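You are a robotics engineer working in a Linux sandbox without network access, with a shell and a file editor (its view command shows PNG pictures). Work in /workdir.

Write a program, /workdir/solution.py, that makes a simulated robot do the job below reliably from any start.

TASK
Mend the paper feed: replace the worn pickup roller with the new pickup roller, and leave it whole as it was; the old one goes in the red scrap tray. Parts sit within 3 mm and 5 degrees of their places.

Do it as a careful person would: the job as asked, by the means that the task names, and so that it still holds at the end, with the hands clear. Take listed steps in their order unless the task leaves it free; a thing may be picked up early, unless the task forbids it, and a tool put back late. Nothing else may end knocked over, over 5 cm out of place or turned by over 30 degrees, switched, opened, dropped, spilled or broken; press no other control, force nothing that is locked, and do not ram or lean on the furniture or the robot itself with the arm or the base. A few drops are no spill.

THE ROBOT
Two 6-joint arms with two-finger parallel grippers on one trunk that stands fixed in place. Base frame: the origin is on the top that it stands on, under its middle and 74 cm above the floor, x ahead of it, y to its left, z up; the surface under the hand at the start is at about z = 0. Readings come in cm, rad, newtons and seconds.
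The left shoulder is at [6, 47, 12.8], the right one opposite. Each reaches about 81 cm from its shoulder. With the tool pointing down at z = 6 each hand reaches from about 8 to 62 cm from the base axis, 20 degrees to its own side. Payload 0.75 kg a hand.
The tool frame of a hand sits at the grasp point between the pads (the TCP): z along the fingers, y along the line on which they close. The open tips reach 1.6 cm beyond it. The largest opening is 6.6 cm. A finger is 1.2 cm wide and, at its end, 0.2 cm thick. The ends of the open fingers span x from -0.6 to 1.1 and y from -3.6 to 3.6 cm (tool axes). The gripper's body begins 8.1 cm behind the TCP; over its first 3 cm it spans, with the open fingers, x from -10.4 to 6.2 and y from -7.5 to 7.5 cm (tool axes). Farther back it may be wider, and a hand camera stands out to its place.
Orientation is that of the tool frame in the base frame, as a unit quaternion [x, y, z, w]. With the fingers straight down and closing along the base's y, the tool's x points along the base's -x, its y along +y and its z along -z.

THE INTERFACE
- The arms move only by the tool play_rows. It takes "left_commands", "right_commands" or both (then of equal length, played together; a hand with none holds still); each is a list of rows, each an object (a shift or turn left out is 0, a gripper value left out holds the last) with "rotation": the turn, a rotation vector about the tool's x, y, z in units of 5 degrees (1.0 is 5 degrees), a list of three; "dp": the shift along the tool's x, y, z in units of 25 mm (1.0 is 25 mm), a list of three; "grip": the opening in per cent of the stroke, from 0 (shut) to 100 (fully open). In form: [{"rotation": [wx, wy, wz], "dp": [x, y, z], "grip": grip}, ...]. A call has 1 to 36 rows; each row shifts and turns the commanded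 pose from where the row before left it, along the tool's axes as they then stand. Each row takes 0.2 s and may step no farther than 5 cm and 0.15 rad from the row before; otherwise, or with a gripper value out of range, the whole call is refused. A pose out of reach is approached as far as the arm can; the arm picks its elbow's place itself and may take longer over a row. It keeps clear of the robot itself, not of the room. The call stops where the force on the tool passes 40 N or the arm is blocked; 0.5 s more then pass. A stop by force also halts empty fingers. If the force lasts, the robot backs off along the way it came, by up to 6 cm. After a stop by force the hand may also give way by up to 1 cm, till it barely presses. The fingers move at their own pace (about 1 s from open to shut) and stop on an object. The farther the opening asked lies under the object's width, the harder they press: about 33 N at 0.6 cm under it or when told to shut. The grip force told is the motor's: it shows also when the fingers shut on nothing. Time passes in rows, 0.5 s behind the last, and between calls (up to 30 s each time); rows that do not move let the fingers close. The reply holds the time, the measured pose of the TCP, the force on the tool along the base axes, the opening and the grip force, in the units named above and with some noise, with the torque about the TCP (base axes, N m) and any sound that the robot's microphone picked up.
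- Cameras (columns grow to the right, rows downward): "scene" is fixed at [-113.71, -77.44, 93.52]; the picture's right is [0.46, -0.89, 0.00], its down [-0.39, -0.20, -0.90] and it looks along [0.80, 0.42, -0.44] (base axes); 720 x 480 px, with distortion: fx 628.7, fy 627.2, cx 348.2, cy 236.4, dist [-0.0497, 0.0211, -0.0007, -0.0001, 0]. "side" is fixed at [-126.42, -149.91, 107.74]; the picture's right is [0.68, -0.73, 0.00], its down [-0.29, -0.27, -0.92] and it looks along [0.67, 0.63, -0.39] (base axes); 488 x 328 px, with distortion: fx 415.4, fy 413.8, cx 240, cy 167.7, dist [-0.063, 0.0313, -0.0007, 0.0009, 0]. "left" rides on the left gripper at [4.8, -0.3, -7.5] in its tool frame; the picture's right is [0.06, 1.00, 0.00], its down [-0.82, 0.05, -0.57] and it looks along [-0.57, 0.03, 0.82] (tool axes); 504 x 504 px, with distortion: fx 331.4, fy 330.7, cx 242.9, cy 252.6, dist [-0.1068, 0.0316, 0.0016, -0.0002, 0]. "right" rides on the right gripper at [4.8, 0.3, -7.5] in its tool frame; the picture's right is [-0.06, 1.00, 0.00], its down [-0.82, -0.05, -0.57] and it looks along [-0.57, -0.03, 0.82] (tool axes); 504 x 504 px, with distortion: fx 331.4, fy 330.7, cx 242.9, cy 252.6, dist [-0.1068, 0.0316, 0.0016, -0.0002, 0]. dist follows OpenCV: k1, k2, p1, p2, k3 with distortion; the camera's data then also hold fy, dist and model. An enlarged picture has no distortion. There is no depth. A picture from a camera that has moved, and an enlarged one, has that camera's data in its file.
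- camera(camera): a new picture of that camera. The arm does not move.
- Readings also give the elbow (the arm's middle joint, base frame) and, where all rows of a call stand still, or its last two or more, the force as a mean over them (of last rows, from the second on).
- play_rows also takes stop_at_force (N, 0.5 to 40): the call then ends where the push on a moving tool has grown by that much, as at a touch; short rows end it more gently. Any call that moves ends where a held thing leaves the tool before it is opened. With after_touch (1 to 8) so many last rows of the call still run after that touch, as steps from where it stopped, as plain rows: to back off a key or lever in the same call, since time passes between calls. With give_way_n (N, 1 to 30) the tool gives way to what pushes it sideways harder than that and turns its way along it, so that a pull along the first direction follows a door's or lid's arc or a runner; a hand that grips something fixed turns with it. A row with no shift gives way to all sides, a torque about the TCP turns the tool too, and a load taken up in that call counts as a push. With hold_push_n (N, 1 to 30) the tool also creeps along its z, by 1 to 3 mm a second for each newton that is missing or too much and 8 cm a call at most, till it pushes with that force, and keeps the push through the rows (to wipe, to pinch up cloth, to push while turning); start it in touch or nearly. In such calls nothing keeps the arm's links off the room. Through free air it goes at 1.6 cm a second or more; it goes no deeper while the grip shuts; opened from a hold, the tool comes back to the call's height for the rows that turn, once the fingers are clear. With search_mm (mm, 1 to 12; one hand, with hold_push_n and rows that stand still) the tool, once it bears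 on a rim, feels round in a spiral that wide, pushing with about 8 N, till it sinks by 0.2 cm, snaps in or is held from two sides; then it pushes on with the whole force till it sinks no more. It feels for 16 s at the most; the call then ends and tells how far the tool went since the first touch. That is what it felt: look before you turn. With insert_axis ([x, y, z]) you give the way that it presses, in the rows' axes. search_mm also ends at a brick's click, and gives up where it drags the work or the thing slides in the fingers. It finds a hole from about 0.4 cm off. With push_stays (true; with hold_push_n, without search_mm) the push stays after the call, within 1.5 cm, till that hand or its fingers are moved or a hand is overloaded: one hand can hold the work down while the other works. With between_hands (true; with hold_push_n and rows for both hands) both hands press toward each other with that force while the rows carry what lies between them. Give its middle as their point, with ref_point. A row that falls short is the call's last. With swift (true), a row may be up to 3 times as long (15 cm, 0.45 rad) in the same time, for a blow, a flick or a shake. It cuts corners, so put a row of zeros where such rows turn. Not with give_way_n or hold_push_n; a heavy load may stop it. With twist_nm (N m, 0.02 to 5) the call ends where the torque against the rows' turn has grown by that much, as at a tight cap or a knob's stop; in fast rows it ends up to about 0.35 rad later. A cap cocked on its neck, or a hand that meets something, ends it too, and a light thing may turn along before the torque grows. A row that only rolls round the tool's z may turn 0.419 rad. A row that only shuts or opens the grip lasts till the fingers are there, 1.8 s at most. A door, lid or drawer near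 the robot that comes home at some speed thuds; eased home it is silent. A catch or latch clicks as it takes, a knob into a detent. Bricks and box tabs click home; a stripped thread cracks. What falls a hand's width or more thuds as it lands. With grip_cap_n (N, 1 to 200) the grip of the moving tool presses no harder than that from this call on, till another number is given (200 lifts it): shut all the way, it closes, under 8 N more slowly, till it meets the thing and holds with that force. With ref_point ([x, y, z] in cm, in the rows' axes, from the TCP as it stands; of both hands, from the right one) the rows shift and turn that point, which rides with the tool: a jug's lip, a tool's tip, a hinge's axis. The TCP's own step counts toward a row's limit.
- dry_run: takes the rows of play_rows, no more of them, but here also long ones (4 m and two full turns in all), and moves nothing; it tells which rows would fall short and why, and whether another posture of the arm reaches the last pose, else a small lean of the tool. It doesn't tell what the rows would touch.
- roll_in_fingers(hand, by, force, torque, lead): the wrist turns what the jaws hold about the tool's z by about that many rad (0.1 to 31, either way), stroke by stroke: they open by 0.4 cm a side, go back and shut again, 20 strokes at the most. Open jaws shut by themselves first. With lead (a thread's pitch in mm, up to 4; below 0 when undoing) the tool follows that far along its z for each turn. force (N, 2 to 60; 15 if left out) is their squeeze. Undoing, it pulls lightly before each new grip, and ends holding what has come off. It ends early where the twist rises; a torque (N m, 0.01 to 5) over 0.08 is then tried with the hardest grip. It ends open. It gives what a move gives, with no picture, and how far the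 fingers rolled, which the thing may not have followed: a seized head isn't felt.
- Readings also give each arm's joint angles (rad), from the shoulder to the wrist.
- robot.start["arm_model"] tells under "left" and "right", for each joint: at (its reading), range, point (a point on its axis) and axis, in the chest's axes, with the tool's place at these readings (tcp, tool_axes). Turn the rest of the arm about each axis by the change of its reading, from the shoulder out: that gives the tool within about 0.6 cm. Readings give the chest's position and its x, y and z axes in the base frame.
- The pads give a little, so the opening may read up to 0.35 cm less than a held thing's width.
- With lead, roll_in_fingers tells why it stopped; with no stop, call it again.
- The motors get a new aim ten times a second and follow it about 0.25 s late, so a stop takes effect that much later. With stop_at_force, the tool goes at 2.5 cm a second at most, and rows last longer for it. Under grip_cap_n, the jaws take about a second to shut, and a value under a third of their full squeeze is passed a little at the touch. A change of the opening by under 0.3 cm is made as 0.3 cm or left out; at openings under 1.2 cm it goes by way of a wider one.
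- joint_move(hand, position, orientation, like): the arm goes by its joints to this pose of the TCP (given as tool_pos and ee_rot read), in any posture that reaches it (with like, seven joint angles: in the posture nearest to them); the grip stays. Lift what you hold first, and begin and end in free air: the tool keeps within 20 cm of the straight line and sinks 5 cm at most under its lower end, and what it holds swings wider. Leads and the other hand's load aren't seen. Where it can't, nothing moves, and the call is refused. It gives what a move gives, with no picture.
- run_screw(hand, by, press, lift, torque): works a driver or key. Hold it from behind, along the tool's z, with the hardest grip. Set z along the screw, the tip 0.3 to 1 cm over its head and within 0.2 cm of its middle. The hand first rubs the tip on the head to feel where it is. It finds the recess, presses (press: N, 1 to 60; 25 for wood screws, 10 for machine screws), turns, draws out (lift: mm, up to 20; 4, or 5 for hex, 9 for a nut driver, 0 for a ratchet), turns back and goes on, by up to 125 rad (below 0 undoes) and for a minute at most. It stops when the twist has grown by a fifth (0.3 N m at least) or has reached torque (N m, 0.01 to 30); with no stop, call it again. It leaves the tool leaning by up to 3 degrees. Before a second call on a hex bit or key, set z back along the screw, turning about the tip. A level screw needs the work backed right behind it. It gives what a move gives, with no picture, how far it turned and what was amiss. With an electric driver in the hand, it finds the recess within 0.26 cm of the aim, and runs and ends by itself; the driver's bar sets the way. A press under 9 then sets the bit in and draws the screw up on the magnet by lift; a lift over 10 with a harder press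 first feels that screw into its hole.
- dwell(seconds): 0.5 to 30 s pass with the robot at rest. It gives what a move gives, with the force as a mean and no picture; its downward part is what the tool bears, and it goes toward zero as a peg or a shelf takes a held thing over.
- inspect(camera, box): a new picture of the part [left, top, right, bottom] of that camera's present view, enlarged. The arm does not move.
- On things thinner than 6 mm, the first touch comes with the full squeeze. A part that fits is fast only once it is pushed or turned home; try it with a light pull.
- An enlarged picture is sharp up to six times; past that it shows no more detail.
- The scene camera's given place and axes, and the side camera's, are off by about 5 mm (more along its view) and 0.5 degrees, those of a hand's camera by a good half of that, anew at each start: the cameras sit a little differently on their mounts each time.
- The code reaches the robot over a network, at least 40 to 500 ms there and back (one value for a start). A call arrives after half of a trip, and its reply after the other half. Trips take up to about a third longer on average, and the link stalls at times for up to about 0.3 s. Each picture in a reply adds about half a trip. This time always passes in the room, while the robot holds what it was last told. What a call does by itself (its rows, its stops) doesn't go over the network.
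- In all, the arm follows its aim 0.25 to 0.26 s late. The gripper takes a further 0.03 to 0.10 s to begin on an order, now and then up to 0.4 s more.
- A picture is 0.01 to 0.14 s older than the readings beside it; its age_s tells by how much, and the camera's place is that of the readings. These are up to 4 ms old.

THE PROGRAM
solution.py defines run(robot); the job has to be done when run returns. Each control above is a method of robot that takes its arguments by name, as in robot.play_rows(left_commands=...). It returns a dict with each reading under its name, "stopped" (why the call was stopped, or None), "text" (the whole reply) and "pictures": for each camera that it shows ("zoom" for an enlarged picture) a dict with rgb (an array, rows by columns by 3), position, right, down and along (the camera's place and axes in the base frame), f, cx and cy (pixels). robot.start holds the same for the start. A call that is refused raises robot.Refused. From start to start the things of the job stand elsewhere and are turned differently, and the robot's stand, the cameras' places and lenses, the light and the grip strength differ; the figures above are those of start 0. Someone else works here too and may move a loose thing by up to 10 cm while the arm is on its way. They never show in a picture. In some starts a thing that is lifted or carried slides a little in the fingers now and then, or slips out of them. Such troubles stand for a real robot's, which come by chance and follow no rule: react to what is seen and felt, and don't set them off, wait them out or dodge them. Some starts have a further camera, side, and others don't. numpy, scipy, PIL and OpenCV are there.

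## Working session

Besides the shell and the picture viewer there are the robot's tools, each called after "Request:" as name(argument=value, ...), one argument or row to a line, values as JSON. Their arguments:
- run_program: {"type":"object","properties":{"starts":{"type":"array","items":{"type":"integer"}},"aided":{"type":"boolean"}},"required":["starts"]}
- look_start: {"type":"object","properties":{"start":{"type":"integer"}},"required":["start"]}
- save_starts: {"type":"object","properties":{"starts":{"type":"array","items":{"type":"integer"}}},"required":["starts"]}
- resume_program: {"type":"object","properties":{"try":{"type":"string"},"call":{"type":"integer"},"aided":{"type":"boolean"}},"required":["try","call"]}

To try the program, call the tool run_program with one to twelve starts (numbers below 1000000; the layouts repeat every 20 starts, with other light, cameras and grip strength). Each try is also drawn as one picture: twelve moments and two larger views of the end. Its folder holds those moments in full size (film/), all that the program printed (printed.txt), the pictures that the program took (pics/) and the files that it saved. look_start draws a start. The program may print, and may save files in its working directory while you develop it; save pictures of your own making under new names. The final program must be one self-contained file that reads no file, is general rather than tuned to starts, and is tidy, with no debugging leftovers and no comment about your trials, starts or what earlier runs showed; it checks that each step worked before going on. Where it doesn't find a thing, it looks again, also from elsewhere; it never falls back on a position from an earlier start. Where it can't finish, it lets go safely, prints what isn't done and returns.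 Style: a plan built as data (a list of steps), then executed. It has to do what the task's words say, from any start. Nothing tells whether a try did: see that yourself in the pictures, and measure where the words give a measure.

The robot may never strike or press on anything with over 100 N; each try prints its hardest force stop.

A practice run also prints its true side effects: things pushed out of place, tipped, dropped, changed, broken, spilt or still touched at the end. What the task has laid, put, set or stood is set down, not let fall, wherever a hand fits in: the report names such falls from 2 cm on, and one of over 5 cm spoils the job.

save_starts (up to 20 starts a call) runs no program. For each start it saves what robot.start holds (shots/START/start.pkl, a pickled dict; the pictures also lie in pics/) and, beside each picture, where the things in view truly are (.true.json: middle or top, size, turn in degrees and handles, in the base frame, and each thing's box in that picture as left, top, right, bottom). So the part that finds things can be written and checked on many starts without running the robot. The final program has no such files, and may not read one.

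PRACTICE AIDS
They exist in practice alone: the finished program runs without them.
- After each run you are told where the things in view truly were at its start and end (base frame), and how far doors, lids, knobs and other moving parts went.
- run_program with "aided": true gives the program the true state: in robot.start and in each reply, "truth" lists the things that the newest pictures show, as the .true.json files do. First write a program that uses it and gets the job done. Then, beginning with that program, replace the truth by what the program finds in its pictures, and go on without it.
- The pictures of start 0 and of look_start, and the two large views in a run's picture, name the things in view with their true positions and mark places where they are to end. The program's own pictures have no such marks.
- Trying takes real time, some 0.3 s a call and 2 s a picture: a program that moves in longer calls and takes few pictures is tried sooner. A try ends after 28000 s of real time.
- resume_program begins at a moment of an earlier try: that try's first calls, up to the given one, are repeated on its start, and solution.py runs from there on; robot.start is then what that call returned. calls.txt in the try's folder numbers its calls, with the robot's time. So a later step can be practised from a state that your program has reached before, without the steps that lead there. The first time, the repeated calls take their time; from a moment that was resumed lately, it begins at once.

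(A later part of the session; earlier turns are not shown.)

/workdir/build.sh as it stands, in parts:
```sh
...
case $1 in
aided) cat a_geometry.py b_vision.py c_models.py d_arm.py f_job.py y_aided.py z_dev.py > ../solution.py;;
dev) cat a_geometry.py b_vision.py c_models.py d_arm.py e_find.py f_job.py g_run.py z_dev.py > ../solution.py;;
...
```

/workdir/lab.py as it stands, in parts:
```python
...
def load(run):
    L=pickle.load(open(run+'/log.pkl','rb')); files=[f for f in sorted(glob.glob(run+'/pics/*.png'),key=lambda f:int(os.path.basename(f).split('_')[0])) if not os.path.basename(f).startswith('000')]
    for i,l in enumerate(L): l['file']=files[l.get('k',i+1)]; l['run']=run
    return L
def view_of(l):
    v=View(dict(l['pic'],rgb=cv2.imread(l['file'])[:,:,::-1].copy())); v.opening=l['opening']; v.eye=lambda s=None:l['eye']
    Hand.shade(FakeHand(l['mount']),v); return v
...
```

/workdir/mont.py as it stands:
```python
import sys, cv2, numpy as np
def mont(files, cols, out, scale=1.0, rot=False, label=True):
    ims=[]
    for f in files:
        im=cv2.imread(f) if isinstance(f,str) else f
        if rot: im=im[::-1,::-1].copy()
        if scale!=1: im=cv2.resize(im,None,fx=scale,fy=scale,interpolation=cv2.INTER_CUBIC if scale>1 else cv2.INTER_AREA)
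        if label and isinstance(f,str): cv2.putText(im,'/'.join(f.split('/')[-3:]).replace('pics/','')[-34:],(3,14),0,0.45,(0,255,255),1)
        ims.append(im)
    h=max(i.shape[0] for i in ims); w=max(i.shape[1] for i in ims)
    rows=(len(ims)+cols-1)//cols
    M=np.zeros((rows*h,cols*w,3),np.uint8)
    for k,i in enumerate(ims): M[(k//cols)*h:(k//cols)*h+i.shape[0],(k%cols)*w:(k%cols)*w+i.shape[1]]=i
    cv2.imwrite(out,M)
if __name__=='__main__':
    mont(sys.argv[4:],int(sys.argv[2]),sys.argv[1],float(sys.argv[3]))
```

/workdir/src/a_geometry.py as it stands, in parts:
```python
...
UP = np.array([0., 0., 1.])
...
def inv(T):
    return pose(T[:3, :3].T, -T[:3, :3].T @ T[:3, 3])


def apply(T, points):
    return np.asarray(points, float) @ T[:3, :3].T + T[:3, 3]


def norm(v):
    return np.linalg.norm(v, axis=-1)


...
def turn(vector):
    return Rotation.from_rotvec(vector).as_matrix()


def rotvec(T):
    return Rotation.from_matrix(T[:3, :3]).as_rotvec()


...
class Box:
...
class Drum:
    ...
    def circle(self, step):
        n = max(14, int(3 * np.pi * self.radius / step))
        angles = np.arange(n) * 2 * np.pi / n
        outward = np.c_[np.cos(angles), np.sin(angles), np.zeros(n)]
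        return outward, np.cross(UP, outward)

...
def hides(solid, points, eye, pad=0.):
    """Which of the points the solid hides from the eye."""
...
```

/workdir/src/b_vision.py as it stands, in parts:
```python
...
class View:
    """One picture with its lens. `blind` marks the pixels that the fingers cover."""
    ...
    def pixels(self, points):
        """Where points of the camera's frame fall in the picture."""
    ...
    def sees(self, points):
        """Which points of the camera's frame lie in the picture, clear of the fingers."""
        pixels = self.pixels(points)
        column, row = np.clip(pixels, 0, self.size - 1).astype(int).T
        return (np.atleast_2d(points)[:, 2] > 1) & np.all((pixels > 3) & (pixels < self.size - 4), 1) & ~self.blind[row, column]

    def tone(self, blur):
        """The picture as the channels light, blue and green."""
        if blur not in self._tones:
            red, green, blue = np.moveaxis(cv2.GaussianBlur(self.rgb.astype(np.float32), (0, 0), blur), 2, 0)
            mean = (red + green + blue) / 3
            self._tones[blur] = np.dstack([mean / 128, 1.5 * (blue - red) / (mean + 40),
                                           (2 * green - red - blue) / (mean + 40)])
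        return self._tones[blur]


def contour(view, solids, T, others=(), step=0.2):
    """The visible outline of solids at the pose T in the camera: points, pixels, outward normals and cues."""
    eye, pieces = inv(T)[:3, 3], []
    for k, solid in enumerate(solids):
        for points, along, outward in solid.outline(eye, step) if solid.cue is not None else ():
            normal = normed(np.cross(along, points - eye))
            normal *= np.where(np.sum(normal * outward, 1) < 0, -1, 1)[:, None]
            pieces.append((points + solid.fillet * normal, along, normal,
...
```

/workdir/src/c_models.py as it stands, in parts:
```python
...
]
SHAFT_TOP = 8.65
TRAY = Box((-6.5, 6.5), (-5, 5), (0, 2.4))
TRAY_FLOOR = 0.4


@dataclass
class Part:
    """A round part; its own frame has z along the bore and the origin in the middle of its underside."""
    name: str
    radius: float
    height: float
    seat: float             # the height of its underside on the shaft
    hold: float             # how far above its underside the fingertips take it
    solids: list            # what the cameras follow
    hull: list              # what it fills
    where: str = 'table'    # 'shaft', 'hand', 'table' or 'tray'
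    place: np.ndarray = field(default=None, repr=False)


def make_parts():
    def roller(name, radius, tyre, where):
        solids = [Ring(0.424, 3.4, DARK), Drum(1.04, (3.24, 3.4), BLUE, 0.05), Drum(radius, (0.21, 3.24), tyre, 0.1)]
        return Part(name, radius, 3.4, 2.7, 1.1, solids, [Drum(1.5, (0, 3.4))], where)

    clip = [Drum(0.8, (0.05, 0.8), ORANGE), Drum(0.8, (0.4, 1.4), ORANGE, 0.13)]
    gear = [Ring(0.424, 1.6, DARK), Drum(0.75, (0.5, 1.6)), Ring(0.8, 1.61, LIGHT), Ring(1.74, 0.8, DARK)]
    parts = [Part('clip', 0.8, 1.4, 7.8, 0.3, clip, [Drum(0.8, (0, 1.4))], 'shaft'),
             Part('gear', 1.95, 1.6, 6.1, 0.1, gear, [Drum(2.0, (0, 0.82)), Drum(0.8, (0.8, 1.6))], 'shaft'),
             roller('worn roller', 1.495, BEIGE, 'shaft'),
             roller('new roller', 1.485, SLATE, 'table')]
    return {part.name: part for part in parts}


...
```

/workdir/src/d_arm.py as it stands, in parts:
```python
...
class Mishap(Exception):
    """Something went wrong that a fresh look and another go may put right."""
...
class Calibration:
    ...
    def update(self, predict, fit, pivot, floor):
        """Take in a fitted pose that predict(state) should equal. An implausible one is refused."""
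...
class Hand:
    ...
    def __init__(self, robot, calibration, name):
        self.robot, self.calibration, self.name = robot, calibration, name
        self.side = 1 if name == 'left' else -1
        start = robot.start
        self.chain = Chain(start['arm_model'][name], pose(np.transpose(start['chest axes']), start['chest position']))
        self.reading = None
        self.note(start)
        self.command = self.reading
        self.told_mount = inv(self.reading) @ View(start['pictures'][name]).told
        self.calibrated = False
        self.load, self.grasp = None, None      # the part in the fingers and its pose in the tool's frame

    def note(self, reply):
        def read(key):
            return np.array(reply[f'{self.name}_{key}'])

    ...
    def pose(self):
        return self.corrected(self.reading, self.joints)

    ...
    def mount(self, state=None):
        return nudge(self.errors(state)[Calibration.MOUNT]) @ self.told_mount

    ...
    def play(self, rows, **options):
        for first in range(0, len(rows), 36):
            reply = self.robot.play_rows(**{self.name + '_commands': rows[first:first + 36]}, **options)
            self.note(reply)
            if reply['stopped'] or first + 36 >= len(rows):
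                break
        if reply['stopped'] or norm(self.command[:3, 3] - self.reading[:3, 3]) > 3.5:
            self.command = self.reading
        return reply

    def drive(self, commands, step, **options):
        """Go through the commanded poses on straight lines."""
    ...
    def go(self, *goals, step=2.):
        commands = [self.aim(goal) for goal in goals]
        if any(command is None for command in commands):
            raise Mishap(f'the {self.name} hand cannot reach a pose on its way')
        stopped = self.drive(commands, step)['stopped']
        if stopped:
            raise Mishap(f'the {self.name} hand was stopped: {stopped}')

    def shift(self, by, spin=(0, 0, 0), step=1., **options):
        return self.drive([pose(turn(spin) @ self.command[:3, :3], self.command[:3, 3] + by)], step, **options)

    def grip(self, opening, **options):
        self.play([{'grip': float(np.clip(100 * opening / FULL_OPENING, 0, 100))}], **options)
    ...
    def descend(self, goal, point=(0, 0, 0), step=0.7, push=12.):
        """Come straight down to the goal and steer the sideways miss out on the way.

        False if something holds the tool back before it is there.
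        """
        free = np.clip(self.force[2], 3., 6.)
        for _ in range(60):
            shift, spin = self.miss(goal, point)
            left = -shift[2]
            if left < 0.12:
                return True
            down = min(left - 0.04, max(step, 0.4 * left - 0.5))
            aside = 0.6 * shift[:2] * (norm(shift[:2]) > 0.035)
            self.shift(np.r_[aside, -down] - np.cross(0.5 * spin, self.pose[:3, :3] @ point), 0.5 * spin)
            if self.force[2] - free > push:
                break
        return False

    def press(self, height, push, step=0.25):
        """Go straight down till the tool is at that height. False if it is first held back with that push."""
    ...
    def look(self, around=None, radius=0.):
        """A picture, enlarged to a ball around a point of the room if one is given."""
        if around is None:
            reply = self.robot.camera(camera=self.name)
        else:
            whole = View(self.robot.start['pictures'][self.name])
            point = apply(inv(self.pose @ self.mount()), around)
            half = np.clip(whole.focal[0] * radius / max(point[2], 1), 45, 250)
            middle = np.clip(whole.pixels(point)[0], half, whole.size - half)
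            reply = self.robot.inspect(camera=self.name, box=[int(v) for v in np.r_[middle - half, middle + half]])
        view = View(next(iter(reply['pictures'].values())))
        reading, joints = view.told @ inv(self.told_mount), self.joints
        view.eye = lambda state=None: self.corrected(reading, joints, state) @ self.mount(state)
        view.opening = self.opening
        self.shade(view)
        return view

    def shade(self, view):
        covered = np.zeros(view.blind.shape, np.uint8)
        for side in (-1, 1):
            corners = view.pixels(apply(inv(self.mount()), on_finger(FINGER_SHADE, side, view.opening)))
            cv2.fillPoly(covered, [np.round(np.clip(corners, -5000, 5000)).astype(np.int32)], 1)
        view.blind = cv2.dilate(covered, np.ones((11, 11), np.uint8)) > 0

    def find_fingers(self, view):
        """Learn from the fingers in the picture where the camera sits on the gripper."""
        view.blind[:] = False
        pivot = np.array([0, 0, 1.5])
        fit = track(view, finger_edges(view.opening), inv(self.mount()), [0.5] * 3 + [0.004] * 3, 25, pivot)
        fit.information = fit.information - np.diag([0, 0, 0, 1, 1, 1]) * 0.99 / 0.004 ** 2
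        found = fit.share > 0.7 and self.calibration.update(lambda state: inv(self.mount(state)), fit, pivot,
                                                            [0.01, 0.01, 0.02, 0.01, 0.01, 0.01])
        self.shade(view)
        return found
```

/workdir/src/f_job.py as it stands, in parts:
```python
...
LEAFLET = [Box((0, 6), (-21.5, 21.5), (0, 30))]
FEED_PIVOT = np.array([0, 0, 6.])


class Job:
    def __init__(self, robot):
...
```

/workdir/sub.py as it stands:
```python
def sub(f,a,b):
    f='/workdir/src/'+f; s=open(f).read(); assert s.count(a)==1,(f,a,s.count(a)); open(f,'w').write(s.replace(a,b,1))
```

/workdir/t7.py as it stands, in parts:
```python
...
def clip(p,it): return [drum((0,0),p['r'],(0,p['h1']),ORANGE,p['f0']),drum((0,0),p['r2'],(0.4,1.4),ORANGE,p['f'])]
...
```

```bash
cd /workdir && cat > src/e_find.py <<'E'
# ---------------------------------------------------------------- finding things by their colours

COLOURS = {     # tests on a pixel's light, and on how much bluer and greener it is than the table
    'red': lambda light, blue, green: (blue < -0.6) & (green < -0.42),
    'orange': lambda light, blue, green: (blue < -0.85) & (green > -0.4),
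    'green': lambda light, blue, green: green > 0.35,
    'blue': lambda light, blue, green: blue > 0.2,
    'cream': lambda light, blue, green: (blue < -0.27) & (blue > -0.85) & (green > -0.25) & (light > 0.55),
    'grey': lambda light, blue, green: (blue > -0.36) & (blue < 0.1) & (light < 1.05),
    'table': lambda light, blue, green: (np.abs(blue) < 0.2) & (np.abs(green) < 0.15) & (light > 0.4),
}


def coloured(view, colour, width=3):
    """The pixels of that colour, without specks and lines thinner than the width."""
    mask = COLOURS[colour](*np.moveaxis(view.tone(1.0) - view.table, 2, 0)) & ~view.blind
    return cv2.morphologyEx(mask.astype(np.uint8), cv2.MORPH_OPEN, np.ones((width, width), np.uint8)) > 0


def sample(view, mask, points):
    """For points of the camera's frame: 1 on the mask, -1 off it and 0 where they are not seen."""
    column, row = np.clip(view.pixels(points), 0, view.size - 1).astype(int).T
    return np.where(view.sees(points), np.where(mask[row, column], 1., -1.), 0.)


def on_level(view, pixels, height):
    """Where the rays through these pixels meet a level plane."""
    eye = view.eye()
    rays = view.rays(pixels) @ eye[:3, :3].T
    return eye[:3, 3] + rays * ((height - eye[2, 3]) / np.minimum(rays[:, 2], -0.05))[:, None]


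def patches(view, colour, height, area):
    """The places of the patches that would be roughly that large if they lay at that height."""
    _, _, stats, centres = cv2.connectedComponentsWithStats(coloured(view, colour).astype(np.uint8))
    points = on_level(view, np.nan_to_num(centres), height)
    sizes = stats[:, cv2.CC_STAT_AREA] * apply(inv(view.eye()), points)[:, 2] ** 2 / np.prod(view.focal)
    return [point for point, size in zip(points[1:], sizes[1:]) if 0.25 * area < size < 3 * area]


def painted(view, part, T):
    """Whether a part at the pose T in the camera shows its own colours."""
    for colour, radius, height in part.paint:
        ring = radius * Drum(radius, (0, 0)).circle(0.2)[0] + height * UP
        if np.sum(sample(view, coloured(view, colour), apply(T, ring))) <= 0:
            return False
    return True


def find_tray(view, expected, others):
    """The tray's pose that covers the red in the picture best, and the share of the tray that shows."""
    cell, size = 0.4, TRAY.high[:2] - TRAY.low[:2]
    grid = np.stack(np.meshgrid(np.arange(-5, 62, cell), np.arange(-55, 55, cell), [1.5], indexing='ij'), -1)[:, :, 0]
    points = apply(inv(view.eye()), grid.reshape(-1, 3))
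    evidence = sample(view, coloured(view, 'red'), points)
    for place, solids in others:
        for solid in solids:
            evidence[hides(solid, apply(inv(place), points), inv(place)[:3, 3], 0.3)] = 0
    evidence = (evidence * cell ** 2 / np.prod(size)).reshape(grid.shape[:2]).astype(np.float32)
    offsets = np.stack(np.meshgrid(*[np.arange(-23, 24) * cell] * 2, indexing='ij'), -1)
    penalty = 0. if expected is None else 0.002 * norm(grid[..., :2] - expected[:2, 3])
    options = []
    for yaw in np.radians(np.arange(0, 180, 4)):
        inside = np.min(size / 2 - np.abs(offsets @ turn(yaw * UP)[:2, :2]), -1)
        share = cv2.filter2D(evidence, -1, np.clip(0.5 + inside / 1.5, 0, 1).astype(np.float32), borderType=cv2.BORDER_CONSTANT)
        score = share - penalty - (0. if expected is None else 0.01 * np.sin(yaw - rotvec(expected)[2]) ** 2)
        best = np.unravel_index(score.argmax(), score.shape)
        options.append((score[best], share[best], yaw, *grid[best][:2]))
    _, share, yaw, x, y = max(options)
    return pose(turn(yaw * UP), [x, y, 0]), share


def find_leaflet(view, feed):
    """The pose of the leaflet's leaning face, from the line on which it meets the table, and that line's length."""
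    paper, table = coloured(view, 'cream', 7), coloured(view, 'table')
    rows, columns = np.nonzero(paper[5:] & ~paper[4:-1] & table[:-5])
    if len(rows) < 30:
        return None, 0
    foot = on_level(view, np.c_[columns, rows + 4.5], 0)
    foot = foot[(apply(inv(feed), foot)[:, 0] > 7.5) & (foot[:, 0] < 60) & (np.abs(foot[:, 1]) < 42)]
    options = [(0, 0., 0.)]
    for yaw in np.radians(np.arange(-35, 36)):
        distances = np.sort(foot @ [np.cos(yaw), np.sin(yaw), 0])
        options += zip(np.searchsorted(distances, distances + 0.6) - np.arange(len(foot)), distances, [yaw] * len(foot))
    count, distance, yaw = max(options)
    return pose(turn(yaw * UP)) @ pose(turn([0, LEAFLET_LEAN, 0]), [distance, 0, 0]), count


E
python3 - <<'E'
from sub import sub
sub('c_models.py','''TRAY_FLOOR = 0.4
''','''TRAY_FLOOR = 0.4
LEAFLET = Box((0, 20), (-50, 50), (0, 30))      # its face and what lies behind it, whichever way it is shifted sideways
LEAFLET_LEAN = 0.46
MAST = [Drum(5.5, (0, 5)), Drum(3, (0, 60))]
''')
sub('c_models.py','''SHAFT_TOP = 8.65
''','''FEED_PIVOT = np.array([0, 0, 6.])
GREEN_CLIP = np.array([0, -3.16, 7.2])
SHAFT_TOP = 8.65
''')
sub('c_models.py','''    hull: list              # what it fills
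''','''    hull: list              # what it fills
    patch: tuple            # the colour, height and area of the patch by which it is found
    paint: list             # the colour, radius and height of circles by which it is told from other things
''')
sub('c_models.py','''    def roller(name, radius, tyre, where):''','''    def roller(name, radius, tyre, colour, where):''')
sub('c_models.py','''[Drum(1.5, (0, 3.4))], where)''','''[Drum(1.5, (0, 3.4))], ('blue', 3.4, 2.8),
                    [('blue', 0.72, 3.4), (colour, 1.27, 3.24)], where)''')
sub('c_models.py','''[Drum(0.8, (0, 1.4))], 'shaft'),''','''[Drum(0.8, (0, 1.4))], ('orange', 0.8, 2.8),
                  [('orange', 0.45, 1.4)], 'shaft'),''')
sub('c_models.py','''Drum(0.8, (0.8, 1.6))], 'shaft'),''','''Drum(0.8, (0.8, 1.6))], ('cream', 0.7, 11),
                  [('cream', 1.3, 0.6)], 'shaft'),''')
sub('c_models.py',"BEIGE, 'shaft')","BEIGE, 'cream', 'shaft')")
sub('c_models.py',"SLATE, 'table')","SLATE, 'grey', 'table')")
sub('b_vision.py','''        return self._tones[blur]

''','''        return self._tones[blur]

    def table_tint(self):
        """The tint of the table, which is the bluest of the large surfaces."""
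        tones = self.tone(2.0).reshape(-1, 3)
        tones = tones[tones[:, 0] > 0.55]
        level = np.percentile(tones[:, 1], 85)
        return np.median(tones[np.abs(tones[:, 1] - level) < 0.08], 0) * [0, 1, 1]

''')
sub('d_arm.py','''        self.told_mount = inv(self.reading) @ View(start['pictures'][name]).told
        self.calibrated = False
''','''        self.lens = View(start['pictures'][name])
        self.told_mount, self.table = inv(self.reading) @ self.lens.told, self.lens.table_tint()
        self.knows_fingers = self.calibrated = False
        self.heard = ''
''')
sub('d_arm.py','''            whole = View(self.robot.start['pictures'][self.name])
            point = apply(inv(self.pose @ self.mount()), around)
            half = np.clip(whole.focal[0] * radius / max(point[2], 1), 45, 250)
            middle = np.clip(whole.pixels(point)[0], half, whole.size - half)
''','''            point = apply(inv(self.pose @ self.mount()), around)
            half = np.clip(self.lens.focal[0] * radius / max(point[2], 1), 42, self.lens.size.min() / 2 - 2)
            middle = np.clip(self.lens.pixels(point)[0], half, self.lens.size - half)
''')
sub('d_arm.py','''        view.opening = self.opening
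        self.shade(view)
''','''        view.opening, view.table = self.opening, self.table
        if not self.knows_fingers and around is None and self.load is None:
            self.knows_fingers = self.find_fingers(view)
        self.shade(view)
''')
sub('d_arm.py','''        view.blind[:] = False
''','')
sub('d_arm.py','''        found = fit.share > 0.7 and self.calibration.update(lambda state: inv(self.mount(state)), fit, pivot,
                                                            [0.01, 0.01, 0.02, 0.01, 0.01, 0.01])
        self.shade(view)
        return found
''','''        return fit.share > 0.8 and self.calibration.update(lambda state: inv(self.mount(state)), fit, pivot,
                                                           [0.01, 0.01, 0.02, 0.01, 0.01, 0.01])
''')
sub('d_arm.py','''            self.note(reply)
            if reply''','''            self.note(reply)
            self.heard += str(reply.get('heard') or '')
            if reply''')
sub('d_arm.py','''            raise Mishap(f'the {self.name} hand was stopped: {stopped}')
''','''            raise Mishap(f'the {self.name} hand was stopped: {stopped}')
        astray = (self.reading - self.command)[:2, 3]
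        if norm(astray) > 0.7:      # more than the joints' play: the robot's own aim has been moved
            self.command = pose(position=[*astray, 0]) @ self.command
            self.drive(commands[-1:], step)
''')
sub('d_arm.py','''            if self.force[2] - free > push:
                break
        return False

    def feel_for_hole''','''            if self.force[2] - free > push:
                break
        return self.height < height

    def feel_for_hole''')
s=open('lab.py').read()
s=s.replace("v.opening=l['opening'];","v.opening=l['opening']; v.table=tint_of(l);")
s+='''
_T={}
def tint_of(l):
    k=l['run'],l['hand']
    if k not in _T: _T[k]=View(dict(l['pic'],rgb=cv2.imread(f"{k[0]}/pics/000_{k[1]}.png")[:,:,::-1].copy())).table_tint()
    return _T[k]
'''
open('lab.py','w').write(s)
E
cat > t15.py <<'E'
from lab import *
ims=[]
col=dict(red=(0,0,255),orange=(0,140,255),green=(0,255,0),blue=(255,0,0),cream=(200,255,255),table=(90,60,40))
for run in sorted(glob.glob('runs/01[23]_*'))[:10]:
    L=load(run)
    for l in (L[1],L[2]):
        v=view_of(l); im=np.zeros_like(v.rgb)
        for k in list(col)[::-1]: im[coloured(v,k)]=col[k]
        cv2.putText(im,'%s %s'%(run[-7:],v.table.round(2)),(3,20),0,.7,(255,255,255),2); ims.append(im)
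mont(ims,5,'v/m1.png',0.6)
E
python3 t15.py
```

```text
(no output)
```

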